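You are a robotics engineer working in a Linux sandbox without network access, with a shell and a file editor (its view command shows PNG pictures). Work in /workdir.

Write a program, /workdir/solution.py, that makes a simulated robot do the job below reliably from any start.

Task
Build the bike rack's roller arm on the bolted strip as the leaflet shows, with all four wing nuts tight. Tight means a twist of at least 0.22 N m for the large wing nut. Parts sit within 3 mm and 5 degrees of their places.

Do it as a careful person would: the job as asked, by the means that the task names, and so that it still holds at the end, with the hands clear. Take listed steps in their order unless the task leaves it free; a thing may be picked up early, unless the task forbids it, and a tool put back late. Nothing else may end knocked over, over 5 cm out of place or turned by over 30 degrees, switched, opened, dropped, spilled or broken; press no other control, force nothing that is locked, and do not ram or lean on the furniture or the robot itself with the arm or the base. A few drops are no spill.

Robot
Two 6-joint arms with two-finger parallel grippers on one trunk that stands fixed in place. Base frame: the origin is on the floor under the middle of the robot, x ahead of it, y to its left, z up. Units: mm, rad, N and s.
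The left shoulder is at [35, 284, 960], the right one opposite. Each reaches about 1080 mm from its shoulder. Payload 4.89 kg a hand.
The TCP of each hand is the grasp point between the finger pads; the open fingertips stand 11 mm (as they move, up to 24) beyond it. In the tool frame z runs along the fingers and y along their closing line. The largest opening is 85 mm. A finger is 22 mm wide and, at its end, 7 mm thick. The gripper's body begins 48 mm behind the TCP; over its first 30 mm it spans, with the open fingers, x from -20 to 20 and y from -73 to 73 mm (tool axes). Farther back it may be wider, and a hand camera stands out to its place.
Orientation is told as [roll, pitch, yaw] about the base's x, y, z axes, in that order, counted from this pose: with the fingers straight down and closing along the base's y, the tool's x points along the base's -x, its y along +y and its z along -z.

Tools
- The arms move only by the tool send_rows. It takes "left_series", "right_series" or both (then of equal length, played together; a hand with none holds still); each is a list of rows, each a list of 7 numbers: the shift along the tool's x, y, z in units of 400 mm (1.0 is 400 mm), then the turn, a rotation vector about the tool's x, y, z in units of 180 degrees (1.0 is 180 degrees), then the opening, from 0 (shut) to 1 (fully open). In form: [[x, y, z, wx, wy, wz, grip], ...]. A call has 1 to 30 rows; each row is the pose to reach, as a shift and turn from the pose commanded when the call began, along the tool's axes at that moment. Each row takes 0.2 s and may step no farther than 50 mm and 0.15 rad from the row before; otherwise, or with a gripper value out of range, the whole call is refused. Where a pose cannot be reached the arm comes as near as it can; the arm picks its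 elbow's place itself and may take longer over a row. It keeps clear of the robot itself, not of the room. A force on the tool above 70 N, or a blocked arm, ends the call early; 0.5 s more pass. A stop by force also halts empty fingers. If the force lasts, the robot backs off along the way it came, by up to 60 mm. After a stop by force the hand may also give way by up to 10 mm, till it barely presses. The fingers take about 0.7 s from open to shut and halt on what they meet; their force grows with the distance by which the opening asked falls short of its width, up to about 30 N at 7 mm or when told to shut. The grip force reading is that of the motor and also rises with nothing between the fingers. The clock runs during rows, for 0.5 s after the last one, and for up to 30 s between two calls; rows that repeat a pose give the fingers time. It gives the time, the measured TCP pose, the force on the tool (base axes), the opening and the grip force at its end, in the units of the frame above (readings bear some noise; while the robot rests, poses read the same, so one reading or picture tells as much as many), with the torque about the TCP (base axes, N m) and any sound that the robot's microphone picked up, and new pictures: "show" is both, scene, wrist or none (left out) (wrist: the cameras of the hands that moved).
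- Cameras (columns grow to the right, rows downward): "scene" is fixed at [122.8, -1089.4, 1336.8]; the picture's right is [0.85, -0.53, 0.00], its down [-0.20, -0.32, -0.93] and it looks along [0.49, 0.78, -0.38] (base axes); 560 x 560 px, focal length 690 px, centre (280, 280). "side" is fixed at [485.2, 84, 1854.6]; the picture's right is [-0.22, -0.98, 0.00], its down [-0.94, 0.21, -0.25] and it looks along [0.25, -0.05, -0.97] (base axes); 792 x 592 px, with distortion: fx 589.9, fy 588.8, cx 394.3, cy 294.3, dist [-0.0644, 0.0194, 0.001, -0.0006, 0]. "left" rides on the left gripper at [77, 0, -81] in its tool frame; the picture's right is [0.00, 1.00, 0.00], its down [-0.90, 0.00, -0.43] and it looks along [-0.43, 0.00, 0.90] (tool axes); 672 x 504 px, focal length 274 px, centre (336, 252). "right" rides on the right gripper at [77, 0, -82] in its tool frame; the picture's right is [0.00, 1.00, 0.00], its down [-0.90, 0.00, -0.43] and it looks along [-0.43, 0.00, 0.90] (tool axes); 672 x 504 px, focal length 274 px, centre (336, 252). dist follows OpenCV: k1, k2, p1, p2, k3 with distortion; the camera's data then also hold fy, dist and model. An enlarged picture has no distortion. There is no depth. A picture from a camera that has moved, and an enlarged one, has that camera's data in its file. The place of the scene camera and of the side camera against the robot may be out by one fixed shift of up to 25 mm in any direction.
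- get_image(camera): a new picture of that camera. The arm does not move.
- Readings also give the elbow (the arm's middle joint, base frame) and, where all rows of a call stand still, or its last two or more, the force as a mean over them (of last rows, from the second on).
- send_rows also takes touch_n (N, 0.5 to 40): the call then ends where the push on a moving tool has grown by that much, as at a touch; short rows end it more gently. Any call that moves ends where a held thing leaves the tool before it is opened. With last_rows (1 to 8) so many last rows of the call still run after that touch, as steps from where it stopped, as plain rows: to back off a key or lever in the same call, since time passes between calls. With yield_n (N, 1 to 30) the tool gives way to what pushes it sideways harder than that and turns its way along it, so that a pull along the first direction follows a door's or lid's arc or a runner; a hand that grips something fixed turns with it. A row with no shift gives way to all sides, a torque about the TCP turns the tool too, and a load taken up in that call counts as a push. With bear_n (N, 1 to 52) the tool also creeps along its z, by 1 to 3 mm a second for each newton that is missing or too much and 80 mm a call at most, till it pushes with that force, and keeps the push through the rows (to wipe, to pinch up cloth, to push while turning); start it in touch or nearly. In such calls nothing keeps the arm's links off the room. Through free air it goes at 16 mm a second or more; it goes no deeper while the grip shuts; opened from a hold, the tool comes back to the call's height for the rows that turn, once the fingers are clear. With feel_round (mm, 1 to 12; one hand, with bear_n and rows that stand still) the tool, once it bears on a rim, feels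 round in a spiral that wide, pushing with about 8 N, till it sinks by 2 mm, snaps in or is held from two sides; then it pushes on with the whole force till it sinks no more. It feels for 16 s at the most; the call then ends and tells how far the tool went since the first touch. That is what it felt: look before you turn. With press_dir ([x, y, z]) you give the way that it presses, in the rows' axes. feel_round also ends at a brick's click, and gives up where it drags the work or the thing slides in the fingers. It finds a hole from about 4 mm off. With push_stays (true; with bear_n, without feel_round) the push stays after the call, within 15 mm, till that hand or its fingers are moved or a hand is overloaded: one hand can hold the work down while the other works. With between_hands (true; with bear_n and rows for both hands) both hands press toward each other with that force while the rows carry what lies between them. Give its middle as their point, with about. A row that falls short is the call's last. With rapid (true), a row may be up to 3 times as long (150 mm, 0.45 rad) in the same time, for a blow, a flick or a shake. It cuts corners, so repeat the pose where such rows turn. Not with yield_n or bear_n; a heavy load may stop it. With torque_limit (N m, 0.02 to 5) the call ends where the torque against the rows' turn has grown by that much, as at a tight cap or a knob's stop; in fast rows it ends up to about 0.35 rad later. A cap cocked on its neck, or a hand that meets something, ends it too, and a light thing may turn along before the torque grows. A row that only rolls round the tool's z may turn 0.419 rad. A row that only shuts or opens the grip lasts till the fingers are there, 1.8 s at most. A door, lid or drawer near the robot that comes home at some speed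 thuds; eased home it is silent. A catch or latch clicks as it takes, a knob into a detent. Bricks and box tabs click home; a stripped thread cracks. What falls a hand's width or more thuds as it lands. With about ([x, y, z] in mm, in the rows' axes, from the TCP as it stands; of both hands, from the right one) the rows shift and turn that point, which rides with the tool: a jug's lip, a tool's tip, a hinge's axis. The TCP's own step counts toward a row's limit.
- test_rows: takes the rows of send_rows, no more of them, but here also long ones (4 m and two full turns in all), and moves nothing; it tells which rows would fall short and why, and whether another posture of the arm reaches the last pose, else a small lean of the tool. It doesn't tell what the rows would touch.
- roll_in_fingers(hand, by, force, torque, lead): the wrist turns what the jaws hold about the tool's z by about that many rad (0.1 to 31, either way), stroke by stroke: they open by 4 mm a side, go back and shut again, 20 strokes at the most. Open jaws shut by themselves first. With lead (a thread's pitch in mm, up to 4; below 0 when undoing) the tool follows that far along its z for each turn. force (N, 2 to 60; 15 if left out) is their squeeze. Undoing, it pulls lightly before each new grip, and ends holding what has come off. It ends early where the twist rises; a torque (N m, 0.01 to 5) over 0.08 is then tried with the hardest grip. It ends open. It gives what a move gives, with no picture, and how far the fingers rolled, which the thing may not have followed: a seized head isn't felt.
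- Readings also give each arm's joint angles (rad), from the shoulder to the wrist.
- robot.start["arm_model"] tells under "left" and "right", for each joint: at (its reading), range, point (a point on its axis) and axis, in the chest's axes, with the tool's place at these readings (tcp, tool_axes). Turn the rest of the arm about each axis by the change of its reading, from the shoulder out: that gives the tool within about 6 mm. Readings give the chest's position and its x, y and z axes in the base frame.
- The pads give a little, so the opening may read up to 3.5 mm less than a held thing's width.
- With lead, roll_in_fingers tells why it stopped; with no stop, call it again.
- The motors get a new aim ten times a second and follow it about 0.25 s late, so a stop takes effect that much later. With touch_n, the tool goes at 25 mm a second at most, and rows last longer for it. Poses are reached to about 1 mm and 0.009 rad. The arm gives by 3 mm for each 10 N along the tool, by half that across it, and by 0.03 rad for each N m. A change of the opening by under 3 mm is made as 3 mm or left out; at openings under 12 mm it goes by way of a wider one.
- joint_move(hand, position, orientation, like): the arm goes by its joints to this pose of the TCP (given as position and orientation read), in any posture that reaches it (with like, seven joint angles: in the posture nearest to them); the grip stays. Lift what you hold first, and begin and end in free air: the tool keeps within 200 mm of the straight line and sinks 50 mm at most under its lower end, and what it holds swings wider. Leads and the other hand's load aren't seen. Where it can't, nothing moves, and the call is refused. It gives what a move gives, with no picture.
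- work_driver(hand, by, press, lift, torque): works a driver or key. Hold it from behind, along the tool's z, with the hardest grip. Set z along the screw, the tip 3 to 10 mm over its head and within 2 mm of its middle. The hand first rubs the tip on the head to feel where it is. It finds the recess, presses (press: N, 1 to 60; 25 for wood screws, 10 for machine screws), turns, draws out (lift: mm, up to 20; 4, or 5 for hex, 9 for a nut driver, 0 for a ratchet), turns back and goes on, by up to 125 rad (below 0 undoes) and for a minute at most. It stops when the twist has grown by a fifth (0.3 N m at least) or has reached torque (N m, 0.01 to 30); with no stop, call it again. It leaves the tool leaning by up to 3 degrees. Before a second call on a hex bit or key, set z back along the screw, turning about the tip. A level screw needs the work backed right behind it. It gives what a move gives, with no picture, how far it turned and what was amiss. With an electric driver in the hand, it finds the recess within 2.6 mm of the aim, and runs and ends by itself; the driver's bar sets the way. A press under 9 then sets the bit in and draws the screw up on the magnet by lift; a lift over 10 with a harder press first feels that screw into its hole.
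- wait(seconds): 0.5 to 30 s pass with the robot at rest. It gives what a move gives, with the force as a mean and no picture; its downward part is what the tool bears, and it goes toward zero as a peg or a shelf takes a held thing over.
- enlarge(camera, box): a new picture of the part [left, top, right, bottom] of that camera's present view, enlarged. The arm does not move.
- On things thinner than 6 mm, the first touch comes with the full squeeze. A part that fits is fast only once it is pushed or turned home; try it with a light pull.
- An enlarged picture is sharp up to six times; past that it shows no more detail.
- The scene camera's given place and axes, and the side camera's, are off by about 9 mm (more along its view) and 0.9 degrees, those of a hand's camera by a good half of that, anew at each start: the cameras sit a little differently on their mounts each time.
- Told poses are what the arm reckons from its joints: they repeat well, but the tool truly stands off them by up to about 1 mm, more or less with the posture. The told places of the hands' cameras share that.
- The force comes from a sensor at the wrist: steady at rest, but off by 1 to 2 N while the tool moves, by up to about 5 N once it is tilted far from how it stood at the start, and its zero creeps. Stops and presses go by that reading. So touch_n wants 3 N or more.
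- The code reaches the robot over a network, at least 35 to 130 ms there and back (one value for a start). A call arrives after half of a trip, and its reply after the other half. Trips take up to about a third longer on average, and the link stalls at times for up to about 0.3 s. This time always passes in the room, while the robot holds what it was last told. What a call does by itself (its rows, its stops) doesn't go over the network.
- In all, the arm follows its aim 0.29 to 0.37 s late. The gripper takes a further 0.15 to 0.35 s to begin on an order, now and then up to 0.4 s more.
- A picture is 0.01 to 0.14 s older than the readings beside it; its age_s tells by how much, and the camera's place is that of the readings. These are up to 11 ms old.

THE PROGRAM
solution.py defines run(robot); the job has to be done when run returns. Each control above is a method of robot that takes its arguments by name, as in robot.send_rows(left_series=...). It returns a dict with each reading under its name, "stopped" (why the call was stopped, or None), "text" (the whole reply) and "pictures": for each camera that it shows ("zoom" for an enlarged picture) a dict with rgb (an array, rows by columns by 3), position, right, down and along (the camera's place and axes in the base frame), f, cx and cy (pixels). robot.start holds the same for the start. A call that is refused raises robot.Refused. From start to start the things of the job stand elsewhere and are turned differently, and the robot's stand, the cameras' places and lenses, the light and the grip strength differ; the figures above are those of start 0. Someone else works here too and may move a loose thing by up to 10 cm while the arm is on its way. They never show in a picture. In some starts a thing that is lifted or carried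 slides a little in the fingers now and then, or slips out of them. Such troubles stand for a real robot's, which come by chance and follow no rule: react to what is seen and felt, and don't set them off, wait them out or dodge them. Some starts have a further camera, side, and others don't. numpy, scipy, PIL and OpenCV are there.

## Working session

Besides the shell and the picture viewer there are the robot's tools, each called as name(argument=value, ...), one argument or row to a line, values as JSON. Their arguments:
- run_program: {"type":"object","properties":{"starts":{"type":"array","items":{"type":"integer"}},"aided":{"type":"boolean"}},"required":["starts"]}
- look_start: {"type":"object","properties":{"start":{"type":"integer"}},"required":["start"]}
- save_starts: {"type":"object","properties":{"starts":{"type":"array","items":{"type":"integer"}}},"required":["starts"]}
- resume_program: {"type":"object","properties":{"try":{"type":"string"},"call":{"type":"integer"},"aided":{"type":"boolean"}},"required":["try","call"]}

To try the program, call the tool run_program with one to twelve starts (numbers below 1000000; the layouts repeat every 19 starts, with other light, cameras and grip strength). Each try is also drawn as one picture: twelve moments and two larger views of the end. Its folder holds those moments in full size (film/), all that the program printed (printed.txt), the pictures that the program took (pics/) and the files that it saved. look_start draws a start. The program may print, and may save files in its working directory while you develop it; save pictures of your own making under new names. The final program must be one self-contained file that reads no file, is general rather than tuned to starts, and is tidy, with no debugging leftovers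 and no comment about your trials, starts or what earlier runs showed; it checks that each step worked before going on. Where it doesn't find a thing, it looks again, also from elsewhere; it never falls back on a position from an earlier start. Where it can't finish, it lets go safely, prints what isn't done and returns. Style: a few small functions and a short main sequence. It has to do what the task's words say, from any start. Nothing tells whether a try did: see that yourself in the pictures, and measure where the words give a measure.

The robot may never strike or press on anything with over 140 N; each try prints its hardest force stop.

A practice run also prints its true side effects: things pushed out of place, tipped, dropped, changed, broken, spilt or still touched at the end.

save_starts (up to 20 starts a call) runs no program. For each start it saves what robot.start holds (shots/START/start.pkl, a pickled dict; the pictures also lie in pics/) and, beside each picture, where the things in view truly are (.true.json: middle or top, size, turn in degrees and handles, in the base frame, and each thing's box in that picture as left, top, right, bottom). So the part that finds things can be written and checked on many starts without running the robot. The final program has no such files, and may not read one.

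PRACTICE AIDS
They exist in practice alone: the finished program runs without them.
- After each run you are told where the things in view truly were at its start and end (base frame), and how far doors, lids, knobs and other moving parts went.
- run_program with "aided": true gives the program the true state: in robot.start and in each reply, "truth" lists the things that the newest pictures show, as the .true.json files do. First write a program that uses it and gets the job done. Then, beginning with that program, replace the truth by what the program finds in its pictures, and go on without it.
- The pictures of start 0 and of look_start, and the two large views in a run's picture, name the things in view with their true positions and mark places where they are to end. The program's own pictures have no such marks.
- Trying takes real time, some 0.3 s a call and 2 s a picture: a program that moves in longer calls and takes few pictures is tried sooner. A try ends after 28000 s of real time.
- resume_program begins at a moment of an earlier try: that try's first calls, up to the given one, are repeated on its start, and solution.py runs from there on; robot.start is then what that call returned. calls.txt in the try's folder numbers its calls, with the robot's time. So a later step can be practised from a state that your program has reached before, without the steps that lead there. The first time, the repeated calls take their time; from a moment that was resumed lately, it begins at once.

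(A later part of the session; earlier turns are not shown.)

run_program(
  starts=[95,96,97,98,99,104,5136,5138,5141,5142,5145,5146],
)

```text
start 95: the program ran to its end; ended at 1445 s after 610 calls; force stops 0; side effects: none; picture: runs/021_start95/film.png
truly, at the start (base frame, mm): tyre flange middle [864.0, 449.0, 755.0], turned -12.0 degrees; tyre flange middle [645.0, 376.0, 756.0], turned 98.0 degrees; oiled roller middle [704.0, 74.0, 782.0], turned -45.0 degrees; tyre flange middle [778.0, 444.0, 756.0], turned 74.0 degrees; tyre flange middle [716.0, 355.0, 756.0], turned 101.0 degrees; oiled roller middle [762.0, 165.0, 782.0], turned -85.0 degrees; short spacer middle [683.0, -68.0, 767.0], turned -25.0 degrees; short spacer middle [749.0, -363.0, 767.0], turned 145.0 degrees; short spacer middle [930.0, -441.0, 767.0], turned 2.0 degrees; short spacer middle [751.0, -455.0, 767.0], turned -22.0 degrees; tyre fork middle [892.0, 315.0, 771.0], turned -90.0 degrees; cover strip middle [920.0, -15.0, 771.0], turned -90.0 degrees; wide washer middle [820.0, -250.0, 765.0], turned -90.0 degrees; wide washer middle [820.0, -305.0, 765.0], turned -90.0 degrees; wide washer middle [820.0, -360.0, 765.0], turned -90.0 degrees; wide washer middle [820.0, -415.0, 765.0], turned -90.0 degrees
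truly, at the end (base frame, mm): tyre flange middle [820.0, -157.0, 839.0], turned -157.0 degrees; tyre flange middle [819.0, -157.0, 771.0], turned -141.0 degrees; oiled roller middle [819.0, 126.0, 805.0], turned -41.0 degrees; tyre flange middle [820.0, 126.0, 771.0], turned 45.0 degrees; tyre flange middle [820.0, 126.0, 839.0], turned 85.0 degrees; oiled roller middle [819.0, -157.0, 805.0], turned 6.0 degrees; short spacer middle [820.0, 29.0, 782.0], turned 0.0 degrees; short spacer middle [820.0, -59.0, 828.0], turned 135.0 degrees; short spacer middle [820.0, 31.0, 828.0], turned 0.0 degrees; short spacer middle [820.0, -60.0, 782.0], turned 0.0 degrees; tyre fork middle [787.0, -16.0, 805.0], turned -90.0 degrees; cover strip middle [820.0, -15.0, 851.0], turned -90.0 degrees; wide washer middle [820.0, -157.0, 860.0], turned -142.0 degrees; wide washer middle [821.0, 126.0, 860.0], turned 88.0 degrees; wide washer middle [820.0, 30.0, 860.0], turned -73.0 degrees; wide washer middle [819.0, -60.0, 860.0], turned -90.0 degrees
The roller arm is built and its wing nuts are tight.

start 96: the program ran to its end; ended at 1453 s after 676 calls; force stops 0; side effects: none; picture: runs/021_start96/film.png
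truly, at the start (base frame, mm): tyre flange middle [728.0, 294.0, 756.0], turned 54.0 degrees; tyre flange middle [829.0, 287.0, 756.0], turned -2.0 degrees; oiled roller middle [650.0, -18.0, 782.0], turned 73.0 degrees; tyre flange middle [592.0, 157.0, 756.0], turned 46.0 degrees; tyre flange middle [617.0, -84.0, 756.0], turned -18.0 degrees; oiled roller middle [714.0, -25.0, 782.0], turned -1.0 degrees; short spacer middle [825.0, -397.0, 767.0], turned -78.0 degrees; short spacer middle [836.0, -548.0, 767.0], turned 6.0 degrees; short spacer middle [855.0, -457.0, 767.0], turned -90.0 degrees; short spacer middle [887.0, -614.0, 767.0], turned -171.0 degrees; tyre fork middle [842.0, 165.0, 771.0], turned -90.0 degrees; cover strip middle [870.0, -165.0, 771.0], turned -90.0 degrees; wide washer middle [770.0, -400.0, 765.0], turned -90.0 degrees; wide washer middle [770.0, -455.0, 765.0], turned -90.0 degrees; wide washer middle [770.0, -510.0, 765.0], turned -90.0 degrees; wide washer middle [770.0, -565.0, 765.0], turned -90.0 degrees
truly, at the end (base frame, mm): tyre flange middle [770.0, -23.0, 771.0], turned 24.0 degrees; tyre flange middle [771.0, -23.0, 839.0], turned -29.0 degrees; oiled roller middle [770.0, -24.0, 805.0], turned 78.0 degrees; tyre flange middle [770.0, -306.0, 839.0], turned 4.0 degrees; tyre flange middle [770.0, -306.0, 771.0], turned -36.0 degrees; oiled roller middle [771.0, -306.0, 805.0], turned -14.0 degrees; short spacer middle [770.0, -120.0, 828.0], turned -91.0 degrees; short spacer middle [769.0, -210.0, 828.0], turned 44.0 degrees; short spacer middle [769.0, -119.0, 782.0], turned -90.0 degrees; short spacer middle [769.0, -210.0, 782.0], turned -135.0 degrees; tyre fork middle [736.0, -165.0, 805.0], turned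 -90.0 degrees; cover strip middle [770.0, -164.0, 851.0], turned -90.0 degrees; wide washer middle [770.0, -306.0, 860.0], turned -131.0 degrees; wide washer middle [770.0, -210.0, 860.0], turned -83.0 degrees; wide washer middle [771.0, -24.0, 860.0], turned -75.0 degrees; wide washer middle [770.0, -120.0, 860.0], turned 8.0 degrees
Trying again: the nut left the fingers.
The roller arm is built and its wing nuts are tight.

start 97: the program ran to its end; ended at 1635 s after 790 calls; force stops 0; side effects: none; picture: runs/021_start97/film.png
truly, at the start (base frame, mm): tyre flange middle [564.0, 284.0, 756.0], turned 64.0 degrees; tyre flange middle [664.0, 276.0, 756.0], turned -15.0 degrees; oiled roller middle [658.0, -83.0, 782.0], turned 68.0 degrees; tyre flange middle [547.0, 197.0, 756.0], turned -13.0 degrees; tyre flange middle [705.0, 202.0, 756.0], turned -74.0 degrees; oiled roller middle [639.0, -23.0, 782.0], turned -133.0 degrees; short spacer middle [541.0, -434.0, 767.0], turned 159.0 degrees; short spacer middle [796.0, -592.0, 767.0], turned 105.0 degrees; short spacer middle [805.0, -457.0, 767.0], turned -90.0 degrees; short spacer middle [661.0, -449.0, 767.0], turned 173.0 degrees; tyre fork middle [792.0, 165.0, 771.0], turned -90.0 degrees; cover strip middle [820.0, -165.0, 771.0], turned -90.0 degrees; wide washer middle [720.0, -400.0, 765.0], turned -90.0 degrees; wide washer middle [720.0, -455.0, 765.0], turned -90.0 degrees; wide washer middle [720.0, -510.0, 765.0], turned -90.0 degrees; wide washer middle [720.0, -565.0, 765.0], turned -90.0 degrees
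truly, at the end (base frame, mm): tyre flange middle [719.0, -307.0, 771.0], turned 45.0 degrees; tyre flange middle [720.0, -306.0, 839.0], turned -28.0 degrees; oiled roller middle [719.0, -307.0, 805.0], turned 29.0 degrees; tyre flange middle [721.0, -23.0, 771.0], turned -46.0 degrees; tyre flange middle [720.0, -23.0, 839.0], turned -102.0 degrees; oiled roller middle [721.0, -24.0, 805.0], turned -138.0 degrees; short spacer middle [720.0, -119.0, 782.0], turned -179.0 degrees; short spacer middle [719.0, -209.0, 782.0], turned 136.0 degrees; short spacer middle [719.0, -210.0, 828.0], turned -90.0 degrees; short spacer middle [720.0, -120.0, 828.0], turned -180.0 degrees; tyre fork middle [687.0, -165.0, 805.0], turned -90.0 degrees; cover strip middle [720.0, -165.0, 851.0], turned -90.0 degrees; wide washer middle [719.0, -306.0, 860.0], turned -2.0 degrees; wide washer middle [721.0, -24.0, 860.0], turned -90.0 degrees; wide washer middle [720.0, -210.0, 860.0], turned -108.0 degrees; wide washer middle [720.0, -120.0, 860.0], turned -105.0 degrees
Trying again: the flange is not where it was.
Trying again: the roller left the fingers.
Trying again: the flange left the fingers.
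The roller arm is built and its wing nuts are tight.

start 98: the program ran to its end; ended at 1420 s after 623 calls; force stops 0; side effects: none; picture: runs/021_start98/film.png
truly, at the start (base frame, mm): tyre flange middle [544.0, 172.0, 756.0], turned -69.0 degrees; tyre flange middle [670.0, 389.0, 756.0], turned -54.0 degrees; oiled roller middle [651.0, 110.0, 782.0], turned 18.0 degrees; tyre flange middle [577.0, 92.0, 756.0], turned 174.0 degrees; tyre flange middle [559.0, 340.0, 756.0], turned -4.0 degrees; oiled roller middle [795.0, 140.0, 782.0], turned 122.0 degrees; short spacer middle [585.0, -222.0, 767.0], turned 57.0 degrees; short spacer middle [671.0, -414.0, 767.0], turned 160.0 degrees; short spacer middle [782.0, -378.0, 767.0], turned -161.0 degrees; short spacer middle [848.0, -500.0, 767.0], turned -167.0 degrees; tyre fork middle [792.0, 265.0, 771.0], turned -90.0 degrees; cover strip middle [820.0, -65.0, 771.0], turned -90.0 degrees; wide washer middle [720.0, -300.0, 765.0], turned -90.0 degrees; wide washer middle [720.0, -355.0, 765.0], turned -90.0 degrees; wide washer middle [720.0, -410.0, 765.0], turned -90.0 degrees; wide washer middle [720.0, -465.0, 765.0], turned -90.0 degrees
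truly, at the end (base frame, mm): tyre flange middle [720.0, -205.0, 771.0], turned -114.0 degrees; tyre flange middle [721.0, 78.0, 839.0], turned -85.0 degrees; oiled roller middle [721.0, -205.0, 805.0], turned -80.0 degrees; tyre flange middle [719.0, -205.0, 839.0], turned 144.0 degrees; tyre flange middle [720.0, 78.0, 771.0], turned -32.0 degrees; oiled roller middle [721.0, 77.0, 805.0], turned 110.0 degrees; short spacer middle [720.0, -20.0, 782.0], turned 45.0 degrees; short spacer middle [721.0, -110.0, 782.0], turned 180.0 degrees; short spacer middle [719.0, -109.0, 828.0], turned -135.0 degrees; short spacer middle [721.0, -20.0, 828.0], turned -135.0 degrees; tyre fork middle [688.0, -64.0, 805.0], turned -90.0 degrees; cover strip middle [720.0, -64.0, 851.0], turned -90.0 degrees; wide washer middle [719.0, -206.0, 860.0], turned -135.0 degrees; wide washer middle [720.0, -19.0, 860.0], turned -90.0 degrees; wide washer middle [721.0, 77.0, 860.0], turned -79.0 degrees; wide washer middle [720.0, -109.0, 860.0], turned -45.0 degrees
The roller arm is built and its wing nuts are tight.

start 99: the program ran to its end; ended at 1464 s after 627 calls; force stops 0; side effects: none; picture: runs/021_start99/film.png
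truly, at the start (base frame, mm): tyre flange middle [826.0, 315.0, 756.0], turned 22.0 degrees; tyre flange middle [737.0, 245.0, 756.0], turned -170.0 degrees; oiled roller middle [689.0, 67.0, 782.0], turned -70.0 degrees; tyre flange middle [636.0, 315.0, 756.0], turned 28.0 degrees; tyre flange middle [891.0, 412.0, 756.0], turned -43.0 degrees; oiled roller middle [719.0, 175.0, 782.0], turned 27.0 degrees; short spacer middle [623.0, -137.0, 763.0], turned -142.0 degrees; short spacer middle [905.0, -369.0, 767.0], turned -90.0 degrees; short spacer middle [929.0, -283.0, 767.0], turned -31.0 degrees; short spacer middle [909.0, -463.0, 767.0], turned 136.0 degrees; tyre fork middle [892.0, 315.0, 771.0], turned -90.0 degrees; cover strip middle [920.0, -15.0, 771.0], turned -90.0 degrees; wide washer middle [820.0, -250.0, 765.0], turned -90.0 degrees; wide washer middle [820.0, -305.0, 765.0], turned -90.0 degrees; wide washer middle [820.0, -360.0, 765.0], turned -90.0 degrees; wide washer middle [820.0, -415.0, 765.0], turned -90.0 degrees
truly, at the end (base frame, mm): tyre flange middle [819.0, -155.0, 839.0], turned 69.0 degrees; tyre flange middle [819.0, -156.0, 771.0], turned -61.0 degrees; oiled roller middle [819.0, -155.0, 805.0], turned -92.0 degrees; tyre flange middle [821.0, 128.0, 771.0], turned 8.0 degrees; tyre flange middle [820.0, 127.0, 839.0], turned -131.0 degrees; oiled roller middle [820.0, 127.0, 805.0], turned 21.0 degrees; short spacer middle [819.0, -59.0, 828.0], turned 134.0 degrees; short spacer middle [820.0, 31.0, 782.0], turned -91.0 degrees; short spacer middle [820.0, 31.0, 828.0], turned -45.0 degrees; short spacer middle [820.0, -60.0, 782.0], turned 133.0 degrees; tyre fork middle [787.0, -13.0, 805.0], turned -90.0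 degrees; cover strip middle [820.0, -15.0, 851.0], turned -90.0 degrees; wide washer middle [819.0, -155.0, 860.0], turned -139.0 degrees; wide washer middle [821.0, 127.0, 860.0], turned 162.0 degrees; wide washer middle [820.0, 30.0, 860.0], turned -82.0 degrees; wide washer middle [820.0, -59.0, 860.0], turned -74.0 degrees
The roller arm is built and its wing nuts are tight.

start 104: the program ran to its end; ended at 1354 s after 610 calls; force stops 0; side effects: none; picture: runs/021_start104/film.png
truly, at the start (base frame, mm): tyre flange middle [586.0, 315.0, 756.0], turned -100.0 degrees; tyre flange middle [699.0, 316.0, 756.0], turned -99.0 degrees; oiled roller middle [602.0, 43.0, 782.0], turned -103.0 degrees; tyre flange middle [555.0, -50.0, 756.0], turned 126.0 degrees; tyre flange middle [538.0, 37.0, 756.0], turned -81.0 degrees; oiled roller middle [766.0, 98.0, 782.0], turned 153.0 degrees; short spacer middle [522.0, -290.0, 763.0], turned 7.0 degrees; short spacer middle [559.0, -470.0, 767.0], turned -12.0 degrees; short spacer middle [841.0, -421.0, 767.0], turned -69.0 degrees; short spacer middle [852.0, -515.0, 767.0], turned 155.0 degrees; tyre fork middle [792.0, 215.0, 771.0], turned -90.0 degrees; cover strip middle [820.0, -115.0, 771.0], turned -90.0 degrees; wide washer middle [720.0, -350.0, 765.0], turned -90.0 degrees; wide washer middle [720.0, -405.0, 765.0], turned -90.0 degrees; wide washer middle [720.0, -460.0, 765.0], turned -90.0 degrees; wide washer middle [720.0, -515.0, 765.0], turned -90.0 degrees
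truly, at the end (base frame, mm): tyre flange middle [720.0, -257.0, 771.0], turned -137.0 degrees; tyre flange middle [720.0, 27.0, 771.0], turned -120.0 degrees; oiled roller middle [721.0, -256.0, 805.0], turned -136.0 degrees; tyre flange middle [721.0, 27.0, 839.0], turned 130.0 degrees; tyre flange middle [720.0, -256.0, 839.0], turned -118.0 degrees; oiled roller middle [721.0, 27.0, 805.0], turned 153.0 degrees; short spacer middle [720.0, -159.0, 828.0], turned 45.0 degrees; short spacer middle [721.0, -70.0, 782.0], turned 2.0 degrees; short spacer middle [721.0, -70.0, 828.0], turned -45.0 degrees; short spacer middle [719.0, -159.0, 782.0], turned 179.0 degrees; tyre fork middle [688.0, -115.0, 805.0], turned -90.0 degrees; cover strip middle [720.0, -115.0, 851.0], turned -90.0 degrees; wide washer middle [720.0, -256.0, 860.0], turned -180.0 degrees; wide washer middle [720.0, -160.0, 860.0], turned -88.0 degrees; wide washer middle [721.0, 27.0, 860.0], turned -73.0 degrees; wide washer middle [721.0, -70.0, 860.0], turned -62.0 degrees
The roller arm is built and its wing nuts are tight.

start 5136: the program ran to its end; ended at 2046 s after 864 calls; force stops 13, the hardest at 71 N; side effects: none; picture: runs/021_start5136/film.png
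truly, at the start (base frame, mm): tyre flange middle [614.0, 268.0, 756.0], turned 29.0 degrees; tyre flange middle [490.0, 370.0, 756.0], turned 34.0 degrees; oiled roller middle [602.0, 45.0, 782.0], turned 135.0 degrees; tyre flange middle [738.0, 386.0, 756.0], turned -147.0 degrees; tyre flange middle [491.0, 243.0, 756.0], turned 53.0 degrees; oiled roller middle [546.0, 100.0, 782.0], turned -90.0 degrees; short spacer middle [557.0, -253.0, 767.0], turned 151.0 degrees; short spacer middle [755.0, -419.0, 767.0], turned -90.0 degrees; short spacer middle [755.0, -357.0, 767.0], turned -90.0 degrees; short spacer middle [747.0, -511.0, 767.0], turned 85.0 degrees; tyre fork middle [742.0, 265.0, 771.0], turned -90.0 degrees; cover strip middle [770.0, -65.0, 771.0], turned -90.0 degrees; wide washer middle [670.0, -300.0, 765.0], turned -90.0 degrees; wide washer middle [670.0, -355.0, 765.0], turned -90.0 degrees; wide washer middle [670.0, -410.0, 765.0], turned -90.0 degrees; wide washer middle [670.0, -465.0, 765.0], turned -90.0 degrees
truly, at the end (base frame, mm): tyre flange middle [671.0, -206.0, 839.0], turned 104.0 degrees; tyre flange middle [670.0, -207.0, 771.0], turned -10.0 degrees; oiled roller middle [671.0, -207.0, 805.0], turned -125.0 degrees; tyre flange middle [671.0, 77.0, 771.0], turned -180.0 degrees; tyre flange middle [670.0, 77.0, 839.0], turned -46.0 degrees; oiled roller middle [670.0, 77.0, 805.0], turned -89.0 degrees; short spacer middle [671.0, -19.0, 782.0], turned -180.0 degrees; short spacer middle [671.0, -19.0, 828.0], turned 0.0 degrees; short spacer middle [671.0, -109.0, 828.0], turned -89.0 degrees; short spacer middle [671.0, -110.0, 782.0], turned 89.0 degrees; tyre fork middle [638.0, -64.0, 805.0], turned -90.0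 degrees; cover strip middle [671.0, -64.0, 851.0], turned -90.0 degrees; wide washer middle [670.0, -20.0, 863.0], turned 6.0 degrees; wide washer middle [681.0, -33.0, 860.0], turned -93.0 degrees; wide washer middle [670.0, -109.0, 860.0], turned 29.0 degrees; wide washer middle [671.0, 77.0, 860.0], turned -156.0 degrees
Trying again: dropped.
Trying again: dropped.
Trying again: dropped.
Trying again: the roller is not where it was.
Trying again: dropped.
Trying again: dropped.
Trying again: dropped.
Trying again: dropped.
Trying again: dropped.
Trying again: the fingers missed the washer.
Trying again: the fingers missed the washer.
Trying again: the fingers missed the washer.
Trying again: the fingers missed the washer.
Trying again: the fingers missed the washer.
Trying again: the fingers missed the washer.
Trying again: dropped.
Trying again: the washer is not where it was.
Trying again: stopped in row 3 (left hand): the force on the tool passed its limit at 70 N (the readings are from after the stop); the commanded pose is now the measured one.
Trying again: stopped in row 7 (left hand): the force on the tool passed its limit at 70 N (the readings are from after the stop); the commanded pose is now the measured one.
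Trying again: stopped in row 10 (left hand): the force on the tool passed its limit at 70 N (the readings are from after the stop); the commanded pose is now the measured one.
Trying again: stopped in row 7 (left hand): the force on the tool passed its limit at 70 N (the readings are from after the stop); the commanded pose is now the measured one.
Trying again: stopped in row 10 (left hand): the force on the tool passed its limit at 71 N (the readings are from after the stop); the commanded pose is now the measured one.
Trying again: stopped in row 6 (left hand): the force on the tool passed its limit at 70 N (the readings are from after the stop); the commanded pose is now the measured one.
Trying again: stopped in row 7 (left hand): the force on the tool passed its limit at 70 N (the readings are from after the stop); the commanded pose is now the measured one.
Trying again: stopped in row 6 (left hand): the arm was blocked; the commanded pose is now the measured one.
Trying again: stopped in row 12 (left hand): the force on the tool passed its limit at 70 N (the readings are from after the stop); the commanded pose is now the measured one.
Trying again: dropped.
Trying again: dropped.
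Trying again: the nut is not where it was.
Trying again: the nut is not where it was.
Trying again: the nut is not where it was.
Trying again: the nut is not where it was.
Trying again: dropped.
Trying again: the fingers missed the nut.
Trying again: no nut can be taken.
Trying again: no nut can be taken.
The roller arm is built and its wing nuts are tight.

start 5138: the program ran to its end; ended at 1511 s after 741 calls; force stops 0; side effects: none; picture: runs/021_start5138/film.png
truly, at the start (base frame, mm): tyre flange middle [896.0, 478.0, 756.0], turned 92.0 degrees; tyre flange middle [813.0, 449.0, 756.0], turned 134.0 degrees; oiled roller middle [769.0, 207.0, 782.0], turned 1.0 degrees; tyre flange middle [663.0, 293.0, 756.0], turned -113.0 degrees; tyre flange middle [758.0, 356.0, 756.0], turned -76.0 degrees; oiled roller middle [730.0, 143.0, 782.0], turned 100.0 degrees; short spacer middle [731.0, -153.0, 767.0], turned 152.0 degrees; short spacer middle [669.0, -377.0, 767.0], turned -109.0 degrees; short spacer middle [738.0, -250.0, 767.0], turned -56.0 degrees; short spacer middle [896.0, -251.0, 767.0], turned -15.0 degrees; tyre fork middle [892.0, 365.0, 771.0], turned -90.0 degrees; cover strip middle [920.0, 35.0, 771.0], turned -90.0 degrees; wide washer middle [820.0, -200.0, 765.0], turned -90.0 degrees; wide washer middle [820.0, -255.0, 765.0], turned -90.0 degrees; wide washer middle [820.0, -310.0, 765.0], turned -90.0 degrees; wide washer middle [820.0, -365.0, 765.0], turned -90.0 degrees
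truly, at the end (base frame, mm): tyre flange middle [821.0, -106.0, 839.0], turned 157.0 degrees; tyre flange middle [821.0, 177.0, 771.0], turned 126.0 degrees; oiled roller middle [821.0, 176.0, 805.0], turned 1.0 degrees; tyre flange middle [821.0, 176.0, 839.0], turned -119.0 degrees; tyre flange middle [821.0, -107.0, 771.0], turned -29.0 degrees; oiled roller middle [821.0, -107.0, 805.0], turned 24.0 degrees; short spacer middle [821.0, -10.0, 828.0], turned -179.0 degrees; short spacer middle [821.0, -10.0, 782.0], turned -90.0 degrees; short spacer middle [821.0, 80.0, 782.0], turned -135.0 degrees; short spacer middle [821.0, 80.0, 828.0], turned -45.0 degrees; tyre fork middle [788.0, 36.0, 805.0], turned -90.0 degrees; cover strip middle [821.0, 36.0, 851.0], turned -90.0 degrees; wide washer middle [820.0, -200.0, 765.0], turned -87.0 degrees; wide washer middle [821.0, -10.0, 860.0], turned -121.0 degrees; wide washer middle [821.0, 80.0, 860.0], turned -73.0 degrees; wide washer middle [821.0, 176.0, 860.0], turned 176.0 degrees
Trying again: dropped.
Trying again: dropped.
Trying again: dropped.
Trying again: dropped.
Trying again: dropped.
Trying again: dropped.
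Trying again: dropped.
Trying again: the spacer is not where it was.
Trying again: dropped.
Trying again: dropped.
Trying again: dropped.
Trying again: dropped.
Trying again: no washer can be taken.
Trying again: no washer can be taken.
Trying again: no washer can be taken.
Trying again: no washer can be taken.
Trying again: dropped.
Trying again: dropped.
Trying again: dropped.
The roller arm is built and its wing nuts are tight.

start 5141: the program ran to its end; ended at 2259 s after 1060 calls; force stops 0; side effects: none; picture: runs/021_start5141/film.png
truly, at the start (base frame, mm): tyre flange middle [613.0, 221.0, 756.0], turned 168.0 degrees; tyre flange middle [730.0, 447.0, 756.0], turned -114.0 degrees; oiled roller middle [640.0, 87.0, 782.0], turned -87.0 degrees; tyre flange middle [603.0, 434.0, 756.0], turned -169.0 degrees; tyre flange middle [702.0, 338.0, 756.0], turned 145.0 degrees; oiled roller middle [792.0, 210.0, 782.0], turned 47.0 degrees; short spacer middle [652.0, -153.0, 767.0], turned -172.0 degrees; short spacer middle [701.0, -387.0, 767.0], turned 3.0 degrees; short spacer middle [828.0, -391.0, 767.0], turned 21.0 degrees; short spacer middle [837.0, -453.0, 767.0], turned 150.0 degrees; tyre fork middle [842.0, 315.0, 771.0], turned -90.0 degrees; cover strip middle [870.0, -15.0, 771.0], turned -90.0 degrees; wide washer middle [770.0, -250.0, 765.0], turned -90.0 degrees; wide washer middle [770.0, -305.0, 765.0], turned -90.0 degrees; wide washer middle [770.0, -360.0, 765.0], turned -90.0 degrees; wide washer middle [770.0, -415.0, 765.0], turned -90.0 degrees
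truly, at the end (base frame, mm): tyre flange middle [770.0, -156.0, 771.0], turned 171.0 degrees; tyre flange middle [769.0, -157.0, 839.0], turned -58.0 degrees; oiled roller middle [771.0, 127.0, 805.0], turned -78.0 degrees; tyre flange middle [770.0, 127.0, 839.0], turned 84.0 degrees; tyre flange middle [770.0, 127.0, 771.0], turned 128.0 degrees; oiled roller middle [769.0, -157.0, 805.0], turned 115.0 degrees; short spacer middle [771.0, 30.0, 828.0], turned -135.0 degrees; short spacer middle [770.0, 30.0, 782.0], turned 47.0 degrees; short spacer middle [770.0, -60.0, 782.0], turned 46.0 degrees; short spacer middle [770.0, -60.0, 828.0], turned 135.0 degrees; tyre fork middle [738.0, -15.0, 805.0], turned -90.0 degrees; cover strip middle [770.0, -15.0, 851.0], turned -90.0 degrees; wide washer middle [780.0, -47.0, 860.0], turned -175.0 degrees; wide washer middle [770.0, -60.0, 863.0], turned -164.0 degrees; wide washer middle [771.0, 126.0, 860.0], turned -42.0 degrees; wide washer middle [771.0, 30.0, 860.0], turned -92.0 degrees
Trying again: dropped.
Trying again: dropped.
Trying again: the fingers missed the roller.
Trying again: dropped.
Trying again: dropped.
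Trying again: dropped.
Trying again: dropped.
Trying again: dropped.
Trying again: dropped.
Trying again: dropped.
Trying again: the washer is not where it was.
Trying again: the washer is not where it was.
Trying again: the washer is not where it was.
Trying again: the washer is not where it was.
Trying again: the washer is not where it was.
Trying again: the washer is not where it was.
Trying again: the washer is not where it was.
Trying again: the washer is not where it was.
Trying again: the washer is not where it was.
Trying again: the washer is not where it was.
Trying again: dropped.
Trying again: the fingers missed the nut.
Trying again: dropped.
Trying again: the fingers missed the nut.
Trying again: dropped.
Trying again: no nut can be taken.
Trying again: the fingers missed the nut.
Trying again: dropped.
The roller arm is built and its wing nuts are tight.

start 5142: the program ran to its end; ended at 2105 s after 949 calls; force stops 1, the hardest at 70 N; side effects: none; picture: runs/021_start5142/film.png
truly, at the start (base frame, mm): tyre flange middle [589.0, 382.0, 756.0], turned -146.0 degrees; tyre flange middle [759.0, 380.0, 756.0], turned 89.0 degrees; oiled roller middle [665.0, 150.0, 782.0], turned 88.0 degrees; tyre flange middle [634.0, 230.0, 756.0], turned 29.0 degrees; tyre flange middle [744.0, 301.0, 756.0], turned 18.0 degrees; oiled roller middle [713.0, 37.0, 782.0], turned 156.0 degrees; short spacer middle [599.0, -489.0, 767.0], turned -71.0 degrees; short spacer middle [855.0, -419.0, 767.0], turned -90.0 degrees; short spacer middle [660.0, -463.0, 767.0], turned -18.0 degrees; short spacer middle [875.0, -502.0, 767.0], turned 77.0 degrees; tyre fork middle [842.0, 265.0, 771.0], turned -90.0 degrees; cover strip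 middle [870.0, -65.0, 771.0], turned -90.0 degrees; wide washer middle [770.0, -300.0, 765.0], turned -90.0 degrees; wide washer middle [770.0, -355.0, 765.0], turned -90.0 degrees; wide washer middle [770.0, -410.0, 765.0], turned -90.0 degrees; wide washer middle [770.0, -465.0, 765.0], turned -90.0 degrees
truly, at the end (base frame, mm): tyre flange middle [770.0, -206.0, 839.0], turned -38.0 degrees; tyre flange middle [771.0, 77.0, 771.0], turned 62.0 degrees; oiled roller middle [772.0, 77.0, 805.0], turned 102.0 degrees; tyre flange middle [771.0, -206.0, 771.0], turned -50.0 degrees; tyre flange middle [771.0, 77.0, 839.0], turned -6.0 degrees; oiled roller middle [771.0, -206.0, 805.0], turned 23.0 degrees; short spacer middle [771.0, -109.0, 828.0], turned 1.0 degrees; short spacer middle [771.0, -19.0, 828.0], turned -89.0 degrees; short spacer middle [771.0, -109.0, 782.0], turned 0.0 degrees; short spacer middle [770.0, -19.0, 782.0], turned 90.0 degrees; tyre fork middle [738.0, -64.0, 805.0], turned -90.0 degrees; cover strip middle [771.0, -64.0, 851.0], turned -90.0 degrees; wide washer middle [771.0, -20.0, 860.0], turned -179.0 degrees; wide washer middle [771.0, 76.0, 860.0], turned 1.0 degrees; wide washer middle [763.0, -72.0, 860.0], turned -23.0 degrees; wide washer middle [771.0, -110.0, 860.0], turned -43.0 degrees
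Trying again: dropped.
Trying again: dropped.
Trying again: dropped.
Trying again: dropped.
Trying again: dropped.
Trying again: dropped.
Trying again: dropped.
Trying again: dropped.
Trying again: dropped.
Trying again: the washer is not where it was.
Trying again: the fingers missed the washer.
Trying again: the fingers missed the washer.
Trying again: the fingers missed the washer.
Trying again: the fingers missed the washer.
Trying again: the fingers missed the washer.
Trying again: the fingers missed the washer.
Trying again: the fingers missed the washer.
Trying again: the fingers missed the washer.
Trying again: stopped in row 19 (left hand): the force on the tool passed its limit at 70 N (the readings are from after the stop); the commanded pose is now the measured one.
Trying again: the fingers missed the washer.
Trying again: the fingers missed the washer.
Trying again: dropped.
Trying again: no washer can be taken.
Trying again: the washer is not where it was.
Trying again: the washer is not where it was.
Trying again: the washer is not where it was.
Trying again: the nut left the fingers.
Trying again: dropped.
Trying again: dropped.
Trying again: the nut left the fingers.
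Trying again: the nut is not where it was.
Trying again: the nut is not where it was.
Trying again: the nut is not where it was.
Trying again: no nut can be taken.
Trying again: no nut can be taken.
Trying again: no nut can be taken.
Trying again: no nut can be taken.
The roller arm is built and its wing nuts are tight.

start 5145: the program ran to its end; ended at 2259 s after 1045 calls; force stops 0; side effects: none; picture: runs/021_start5145/film.png
truly, at the start (base frame, mm): tyre flange middle [562.0, 423.0, 756.0], turned 30.0 degrees; tyre flange middle [680.0, 395.0, 756.0], turned -90.0 degrees; oiled roller middle [617.0, 214.0, 782.0], turned -49.0 degrees; tyre flange middle [556.0, 313.0, 756.0], turned -169.0 degrees; tyre flange middle [761.0, 429.0, 756.0], turned 1.0 degrees; oiled roller middle [653.0, 52.0, 782.0], turned 177.0 degrees; short spacer middle [570.0, -96.0, 767.0], turned 163.0 degrees; short spacer middle [810.0, -338.0, 767.0], turned 83.0 degrees; short spacer middle [653.0, -367.0, 767.0], turned 129.0 degrees; short spacer middle [829.0, -431.0, 767.0], turned 150.0 degrees; tyre fork middle [792.0, 315.0, 771.0], turned -90.0 degrees; cover strip middle [820.0, -15.0, 771.0], turned -90.0 degrees; wide washer middle [720.0, -250.0, 765.0], turned -90.0 degrees; wide washer middle [720.0, -305.0, 765.0], turned -90.0 degrees; wide washer middle [720.0, -360.0, 765.0], turned -90.0 degrees; wide washer middle [720.0, -415.0, 765.0], turned -90.0 degrees
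truly, at the end (base frame, mm): tyre flange middle [720.0, 127.0, 839.0], turned 43.0 degrees; tyre flange middle [720.0, 127.0, 771.0], turned -118.0 degrees; oiled roller middle [721.0, -155.0, 805.0], turned 70.0 degrees; tyre flange middle [721.0, -156.0, 771.0], turned 161.0 degrees; tyre flange middle [720.0, -156.0, 839.0], turned -20.0 degrees; oiled roller middle [720.0, 128.0, 805.0], turned -165.0 degrees; short spacer middle [721.0, -59.0, 782.0], turned 136.0 degrees; short spacer middle [720.0, 30.0, 782.0], turned 133.0 degrees; short spacer middle [721.0, -60.0, 828.0], turned 90.0 degrees; short spacer middle [721.0, 30.0, 828.0], turned -135.0 degrees; tyre fork middle [687.0, -14.0, 805.0], turned -90.0 degrees; cover strip middle [721.0, -14.0, 851.0], turned -90.0 degrees; wide washer middle [720.0, 31.0, 860.0], turned -140.0 degrees; wide washer middle [720.0, -156.0, 863.0], turned 86.0 degrees; wide washer middle [720.0, 127.0, 860.0], turned -74.0 degrees; wide washer middle [727.0, -170.0, 860.0], turned -26.0 degrees
Trying again: dropped.
Trying again: dropped.
Trying again: dropped.
Trying again: dropped.
Trying again: dropped.
Trying again: the spacer is not where it was.
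Trying again: dropped.
Trying again: dropped.
Trying again: dropped.
Trying again: dropped.
Trying again: dropped.
Trying again: the fingers missed the washer.
Trying again: the fingers missed the washer.
Trying again: the fingers missed the washer.
Trying again: the fingers missed the washer.
Trying again: the fingers missed the washer.
Trying again: the fingers missed the washer.
Trying again: the fingers missed the washer.
Trying again: the fingers missed the washer.
Trying again: the fingers missed the washer.
Trying again: the fingers missed the washer.
Trying again: the fingers missed the washer.
Trying again: dropped.
Trying again: the fingers missed the washer.
Trying again: the fingers missed the washer.
Trying again: the washer left the fingers.
Trying again: the washer left the fingers.
Trying again: the fingers missed the washer.
Trying again: the fingers missed the washer.
Trying again: dropped.
Trying again: dropped.
Trying again: dropped.
Trying again: dropped.
The roller arm is built and its wing nuts are tight.

start 5146: the program ran to its end; ended at 2393 s after 1351 calls; force stops 4, the hardest at 115 N; side effects: none; picture: runs/021_start5146/film.png
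truly, at the start (base frame, mm): tyre flange middle [854.0, 329.0, 756.0], turned 53.0 degrees; tyre flange middle [699.0, 336.0, 756.0], turned -33.0 degrees; oiled roller middle [688.0, 63.0, 782.0], turned 136.0 degrees; tyre flange middle [680.0, 171.0, 756.0], turned 94.0 degrees; tyre flange middle [790.0, 172.0, 756.0], turned -109.0 degrees; oiled roller middle [729.0, 3.0, 782.0], turned -81.0 degrees; short spacer middle [672.0, -333.0, 767.0], turned 115.0 degrees; short spacer middle [905.0, -469.0, 767.0], turned -90.0 degrees; short spacer middle [871.0, -366.0, 767.0], turned 65.0 degrees; short spacer middle [770.0, -563.0, 767.0], turned 42.0 degrees; tyre fork middle [892.0, 215.0, 771.0], turned -90.0 degrees; cover strip middle [920.0, -115.0, 771.0], turned -90.0 degrees; wide washer middle [820.0, -350.0, 765.0], turned -90.0 degrees; wide washer middle [820.0, -405.0, 765.0], turned -90.0 degrees; wide washer middle [820.0, -460.0, 765.0], turned -90.0 degrees; wide washer middle [820.0, -515.0, 765.0], turned -90.0 degrees
truly, at the end (base frame, mm): tyre flange middle [820.0, 27.0, 771.0], turned 35.0 degrees; tyre flange middle [820.0, 26.0, 839.0], turned -60.0 degrees; oiled roller middle [821.0, -258.0, 805.0], turned 108.0 degrees; tyre flange middle [820.0, -257.0, 839.0], turned 15.0 degrees; tyre flange middle [820.0, -257.0, 771.0], turned 86.0 degrees; oiled roller middle [821.0, 26.0, 805.0], turned -53.0 degrees; short spacer middle [820.0, -160.0, 782.0], turned 91.0 degrees; short spacer middle [819.0, -70.0, 782.0], turned -91.0 degrees; short spacer middle [820.0, -70.0, 828.0], turned 89.0 degrees; short spacer middle [871.0, -12.0, 770.0], turned 144.0 degrees; tyre fork middle [788.0, -115.0, 805.0], turned -90.0 degrees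; cover strip middle [821.0, -116.0, 851.0], turned -90.0 degrees; wide washer middle [820.0, -71.0, 861.0], turned -179.0 degrees; wide washer middle [820.0, 26.0, 861.0], turned -74.0 degrees; wide washer middle [824.0, -262.0, 868.0], turned -87.0 degrees; wide washer middle [859.0, -125.0, 753.0], turned 51.0 degrees
Trying again: dropped.
Trying again: dropped.
Trying again: dropped.
Trying again: dropped.
Trying again: dropped.
Trying again: dropped.
Trying again: the spacer is not where it was.
Trying again: no spacer can be taken.
Trying again: no spacer can be taken.
Trying again: no spacer can be taken.
Trying again: no spacer can be taken.
Trying again: dropped.
Trying again: dropped.
Trying again: no washer can be taken.
Trying again: the washer is not where it was.
Trying again: the washer is not where it was.
Trying again: stopped in row 21 (left hand): the force on the tool passed its limit at 70 N (the readings are from after the stop); the commanded pose is now the measured one.
Trying again: stopped in row 22 (left hand): the force on the tool passed its limit at 115 N (the readings are from after the stop); the commanded pose is now the measured one.
Trying again: the washer is not where it was.
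Trying again: the washer is not where it was.
Trying again: the washer is not where it was.
Trying again: the washer is not where it was.
Trying again: the washer is not where it was.
Trying again: stopped in row 25 (left hand): the force on the tool passed its limit at 70 N (the readings are from after the stop); the commanded pose is now the measured one.
Trying again: the washer is not where it was.
Trying again: stopped in row 26 (left hand): the force on the tool passed its limit at 70 N (the readings are from after the stop); the commanded pose is now the measured one.
Trying again: the washer is not where it was.
Trying again: the washer is not where it was.
Trying again: the washer is not where it was.
Trying again: the washer is not where it was.
Trying again: the washer is not where it was.
Trying again: dropped.
Trying again: dropped.
Trying again: dropped.
Trying again: dropped.
Trying again: the nut could not be lined up with its bolt.
Trying again: the nut could not be lined up with its bolt.
Trying again: the nut could not be lined up with its bolt.
Trying again: the nut could not be lined up with its bolt.
Trying again: the nut could not be lined up with its bolt.
Trying again: the nut could not be lined up with its bolt.
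Trying again: the nut could not be lined up with its bolt.
Trying again: the nut could not be lined up with its bolt.
Trying again: the nut could not be lined up with its bolt.
The roller arm is built and its wing nuts are tight.
```

```bash
cd /workdir; for d in runs/021_*; do echo $d $(grep cwd $d/log.txt | cut -c13-) $(grep "=== seat" $d/log.txt | grep -o "cpu.*" | tail -1); done; python3 dev/sum.py runs/021_start9[67] | cut -c1-330
```

```text
runs/021_start104 cwd /workdir/runs/021_start104 13:26:52 cpu 54 14:15:23
runs/021_start5136 cwd /workdir/runs/021_start5136 13:27:40 cpu 207 14:26:06
runs/021_start5138 cwd /workdir/runs/021_start5138 13:26:45 cpu 111 14:15:28
runs/021_start5141 cwd /workdir/runs/021_start5141 13:26:52 cpu 368 14:31:22
runs/021_start5142 cwd /workdir/runs/021_start5142 13:27:34 cpu 286 14:38:57
runs/021_start5145 cwd /workdir/runs/021_start5145 13:27:39 cpu 324 14:39:03
runs/021_start5146 cwd /workdir/runs/021_start5146 13:26:52 cpu 202 14:25:14
runs/021_start95 cwd /workdir/runs/021_start95 13:26:01 cpu 58 14:21:48
runs/021_start96 cwd /workdir/runs/021_start96 13:25:59 cpu 53 14:32:03
runs/021_start97 cwd /workdir/runs/021_start97 13:26:00 cpu 67 14:48:20
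runs/021_start98 cwd /workdir/runs/021_start98 13:26:00 cpu 51 14:19:36
runs/021_start99 cwd /workdir/runs/021_start99 13:27:40 cpu 47 14:20:03
runs/021_start96 * * 
0fl@14/18 Lflt0 l.70 l.77 w-0.4 h.78 b.81 s.76 
1fl@30/72 Rflt1 l.77 l.80 w-0.4 h.80 b.83 T49.3 s.89 
2ro@49/114 Lrot1 l.57 l.64 w-0.9 h.75 b.75 s.72 
3ro@67/153 Rrot1 l.75 l.67 w+0.4 h.65 b.74 T3.2 s.68 
4fl@86/195 Lflt1 l.68 l.74 w+0.0 h.78 b.87 s.75 
5fl@102/231 Rflt2 l.80 l.74 w+0.0 h.83 b.83 s.87 
6sp@116/267 Rspt0 l.83 l.81 w-0.2 h.82 b.83 s.75 
7sp@132/297 Rspt1 l.87 l.79 w-0.2 h.81 b.86 s.76 
8fo@148/331 Lfot8 l.80 l.79 w+0.2 h.80 b.69 s.80 
9sp@164/369 Rspt0 l.85 l.86 w-0.2 h.84 b.83 s.84 
10sp@180/405 Rspt1 l.86 l.85 w-0.2 h.82 b.83 s.86 
11co@195/435 Rcot4 l.97 l.87 w+0.8 h.80 b.58 s.89 
12wa@207/459 Rwat0 l.75 l.83 w-0.8 h.79 b.78 s.83 
13wa@223/489 Rwat0 l.71 l.84 w-0.3 h.80 b.82 s.78 
14wa@238/517 Rwat0 l.71 l.84 w-0.1 h.80 b.86 s.80 
15wa@254/543 Rwat0 l.82 l.81 w-0.3 h.79 b.81 s.82 
16nu@268/566 Rnut0R40 l.77r18e-0 replan Rnut0R40 l.75r18e-0 replan Rnut14R40L l.75r18e-0 l.76 T2.6 w+0.2 h.68 T5.4 l.71r-0e90 Rnut0 l.72r-1e89 l.76 w+0.3 h.40! b.81 h.62 b.80 stop [F -41.1deg M0.04] stop [T -41.7deg M0.74] 
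17nu@397/810 Rnut14R40L l.75r18e0 l.74 T2.5 w+0.2 h.70 T5. l.71r-0e90 Rnut0 l.70r-1e89 l.76 w+0.3 h.76 b.83 stop [T 73.4deg M0.77] 
18nu@469/980 Rnut12R40 l.74r-19e1 replan Rnut15R40L l.73r17e-0 replan Rnut13R40L l.73r18e0 l.75 T2.5 w+0.2 h.69 T4.6 l.69r-0e90 Rnut0 l.78r1e89 l.72 w+0.3 h.77 b.82 T2.3 stop [T 81.6deg M0.76] 
19nu@549/1166 Rnut19R l.75r-18e-1 l.82 w-0.5 h.73 T4. l.84r18e1 Rnut14R40L l.72r18e0 l.71 w+0.2 <heard: thud> <the nut left the fingers.> * Rnut0R40 l.73r18e0 replan Rnut14R40L l.74r18e1 l.75 T2.5 w+0.2 h.65 T4.7 l.72r0e90 Rnut0 l.75r-1e89 l.74 w+0.3 h.76 b.73 stop [T 60.9deg M0.71] 
20tr@650/1399 [T 4.0deg M0.77] 
20tr@656/1411 [T 6.1deg M0.85] 
20tr@662/1423 [T 4.9deg M1.04] 
20tr@668/1434 [T 6.0deg M0.88] <The roller arm is built and its wing n> END
runs/021_start97 * * 
0fl@14/16 Lflt0 l.70 l.04 <the flange is not where it was.> * Rflt2 l.76 l.77 w-0.1 h.80 b.87 s.86 
1fl@43/97 Rflt2 l.80 l.83 w-1.6 h.36! b.81 h.76 b.82 T43.1 s.89 
2ro@63/136 Lrot1 l.58 l.63 w-1.4 h.71 b.73 T75.5 T75.5 s.67 
3ro@81/176 Rrot1 l.74 l.70 w+0.3 <the roller left the fingers.> * Rrot0 l.72 l.71 w-0.1 h.68 b.71 T2.6 s.67 
4fl@109/230 Lflt1 l.69 l.77 w-1.2 h.78 b.88 s.77 
5fl@125/263 Rflt0 l.74 l.75 w-0.1 <heard: thud> <the flange left the fingers.> * Rflt8 l.77 replan Rflt0 l.72 l.77 w-0.1 h.81 b.76 T14.7 T14.9 T14.9 T14.7 T14.8 T14.9 T14.7 T14.9 T14.8 T14.8 s.85 
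6sp@170/363 Rspt0 l.88 l.80 w-0.2 h.83 b.82 s.75 
7sp@183/391 Rspt1 l.87 l.84 w-0.2 h.82 b.77 s.80 
8fo@199/424 Lfot0 l.72 l.75 w+0.1 h.65 b.65 s.40 
9sp@215/461 Rspt1 l.86 l.85 w-0.2 h.83 b.76 s.82 
10sp@232/498 Rspt1 l.85 l.82 w-0.2 h.86 b.81 s.85 
11co@247/527 Rcot4 l.97 l.89 w-0.1 h.85 b.57 s.91 
12wa@262/555 Rwat0 l.72 l.80 w+0.0 h.81 b.77 s.81 
13wa@278/584 Rwat0 l.71 l.83 w+0.0 h.81 b.80 s.81 
14wa@294/613 Rwat0 l.71 l.80 w-1.2 h.79 b.82 s.79 
15wa@311/641 Rwat15 l.70 l.74 w-1.2 h.78 b.69 s.84 
16nu@327/670 Lnut0R40 l.72r18e-0 replan Rnut0R40 l.75r17e-1 replan Rnut0R40 l.71r19e-0 replan Rnut13R40L l.74r17e-0 l.73 T2.1 w+0.2 h.61 T4.5 l.69r0e90 Rnut0 l.71r-1e89 l.71 w+0.3 h.43! b.79 h.50 b.81 stop [F -40.6deg M0.12] stop [F -40.2deg M0.02] stop [F -41.1deg M0.20] stop [T 13.1deg M0.69] 
17nu@525/1005 Rnut0R40 l.77r-18e1 replan Rnut15R40L l.72r18e-0 l.74 w+0.2 h.60 T3.8 l.70r0e90 Rnut0 l.73r-1e89 l.69 w+0.3 h.72 b.82 T2.3 stop [T 72.7deg M0.70] 
18nu@598/1178 Rnut14R40L l.75r-18e1 l.74 T2.3 w+0.2 h.66 T3.7 l.70r-0e90 Lnut0 l.72r1e89 l.71 w+0.3 h.71 b.75 stop [T 55.1deg M0.70] 
19nu@673/1360 Rnut18R l.74r18e-0 l.85 w-0.9 h.65 T6.3 l.86r18e2 Rnut14R40L l.76r18e-0 l.71 T2.1 w+0.2 h.54 T3.3 l.70r-0e90 Rnut0 l.71r1e89 l.70 w+0.3 h.71 b.70 T2.9 stop [T 77.4deg M0.67] 
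20tr@759/1557 [T 2.9deg M1.36] 
20tr@765/1570 [T 6.7deg M0.72] 
20tr@772/1584 [T 1.1deg M0.88] 
20tr@780/1606 [T 4.2deg M0.76] <The roller arm is built and its wing n> END
```

```bash
cd /workdir; grep -H "tighten" runs/021_start{95,96,97,98,99,104}/log.txt | awk '{printf "%s%s(%s)", ($1!=p? "\n" substr($1,10,8) " ": " "), $(NF-2), $(NF-6); p=$1} ' | sed 's/^\(.\{9\}\)/\1/' | head -20; echo; grep -h "tighten" runs/021_start{95,98}/log.txt
```

```text
start95/ 0.74(69.9) 0.72(71.7) 0.69(71.3) 0.71(75.1) 0.76(6.2) 0.76(6.5) 0.82(6.2) 0.83(6.1)
start96/ 0.04(-41.1) 0.74(-41.7) 0.77(73.4) 0.76(81.6) 0.71(60.9) 0.77(4.0) 0.85(6.1) 1.04(4.9) 0.88(6.0)
start97/ 0.12(-40.6) 0.02(-40.2) 0.20(-41.1) 0.69(13.1) 0.70(72.7) 0.70(55.1) 0.67(77.4) 1.36(2.9) 0.72(6.7) 0.88(1.1) 0.76(4.2)
start98/ 0.72(76.4) 0.76(75.0) 0.68(69.6) 0.68(78.3) 0.74(8.0) 0.76(3.6) 0.92(4.5) 0.74(6.3)
start99/ 0.72(77.7) 0.71(51.2) 0.72(58.4) 0.74(59.6) 0.74(7.4) 0.71(4.1) 0.99(1.7) 0.90(4.6)
start104 0.74(51.6) 0.71(78.2) 0.75(83.2) 0.71(79.6) 0.73(5.0) 0.69(4.9) 0.97(1.8) 0.80(5.3)
 361  832.5   tighten True by 69.9 calls 13 M 0.74 zero 0.00
 435 1010.6   tighten True by 71.7 calls 12 M 0.72 zero 0.00
 509 1195.8   tighten True by 71.3 calls 14 M 0.69 zero -0.02
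 580 1371.4   tighten True by 75.1 calls 13 M 0.71 zero 0.00
 586 1382.8   tighten True by 6.2 calls 2 M 0.76 zero 0.01
 592 1393.5   tighten True by 6.5 calls 2 M 0.76 zero 0.01
 599 1414.5   tighten True by 6.2 calls 2 M 0.82 zero 0.00
 607 1436.4   tighten True by 6.1 calls 2 M 0.83 zero 0.01
 376  816.5   tighten True by 76.4 calls 13 M 0.72 zero -0.03
 447  993.4   tighten True by 75.0 calls 13 M 0.76 zero 0.00
 520 1171.5   tighten True by 69.6 calls 13 M 0.68 zero -0.04
 592 1345.1   tighten True by 78.3 calls 13 M 0.68 zero -0.02
 599 1356.8   tighten True by 8.0 calls 3 M 0.74 zero -0.01
 606 1377.4   tighten True by 3.6 calls 2 M 0.76 zero -0.01
 614 1399.5   tighten True by 4.5 calls 2 M 0.92 zero -0.02
 620 1411.1   tighten True by 6.3 calls 2 M 0.74 zero -0.01
```

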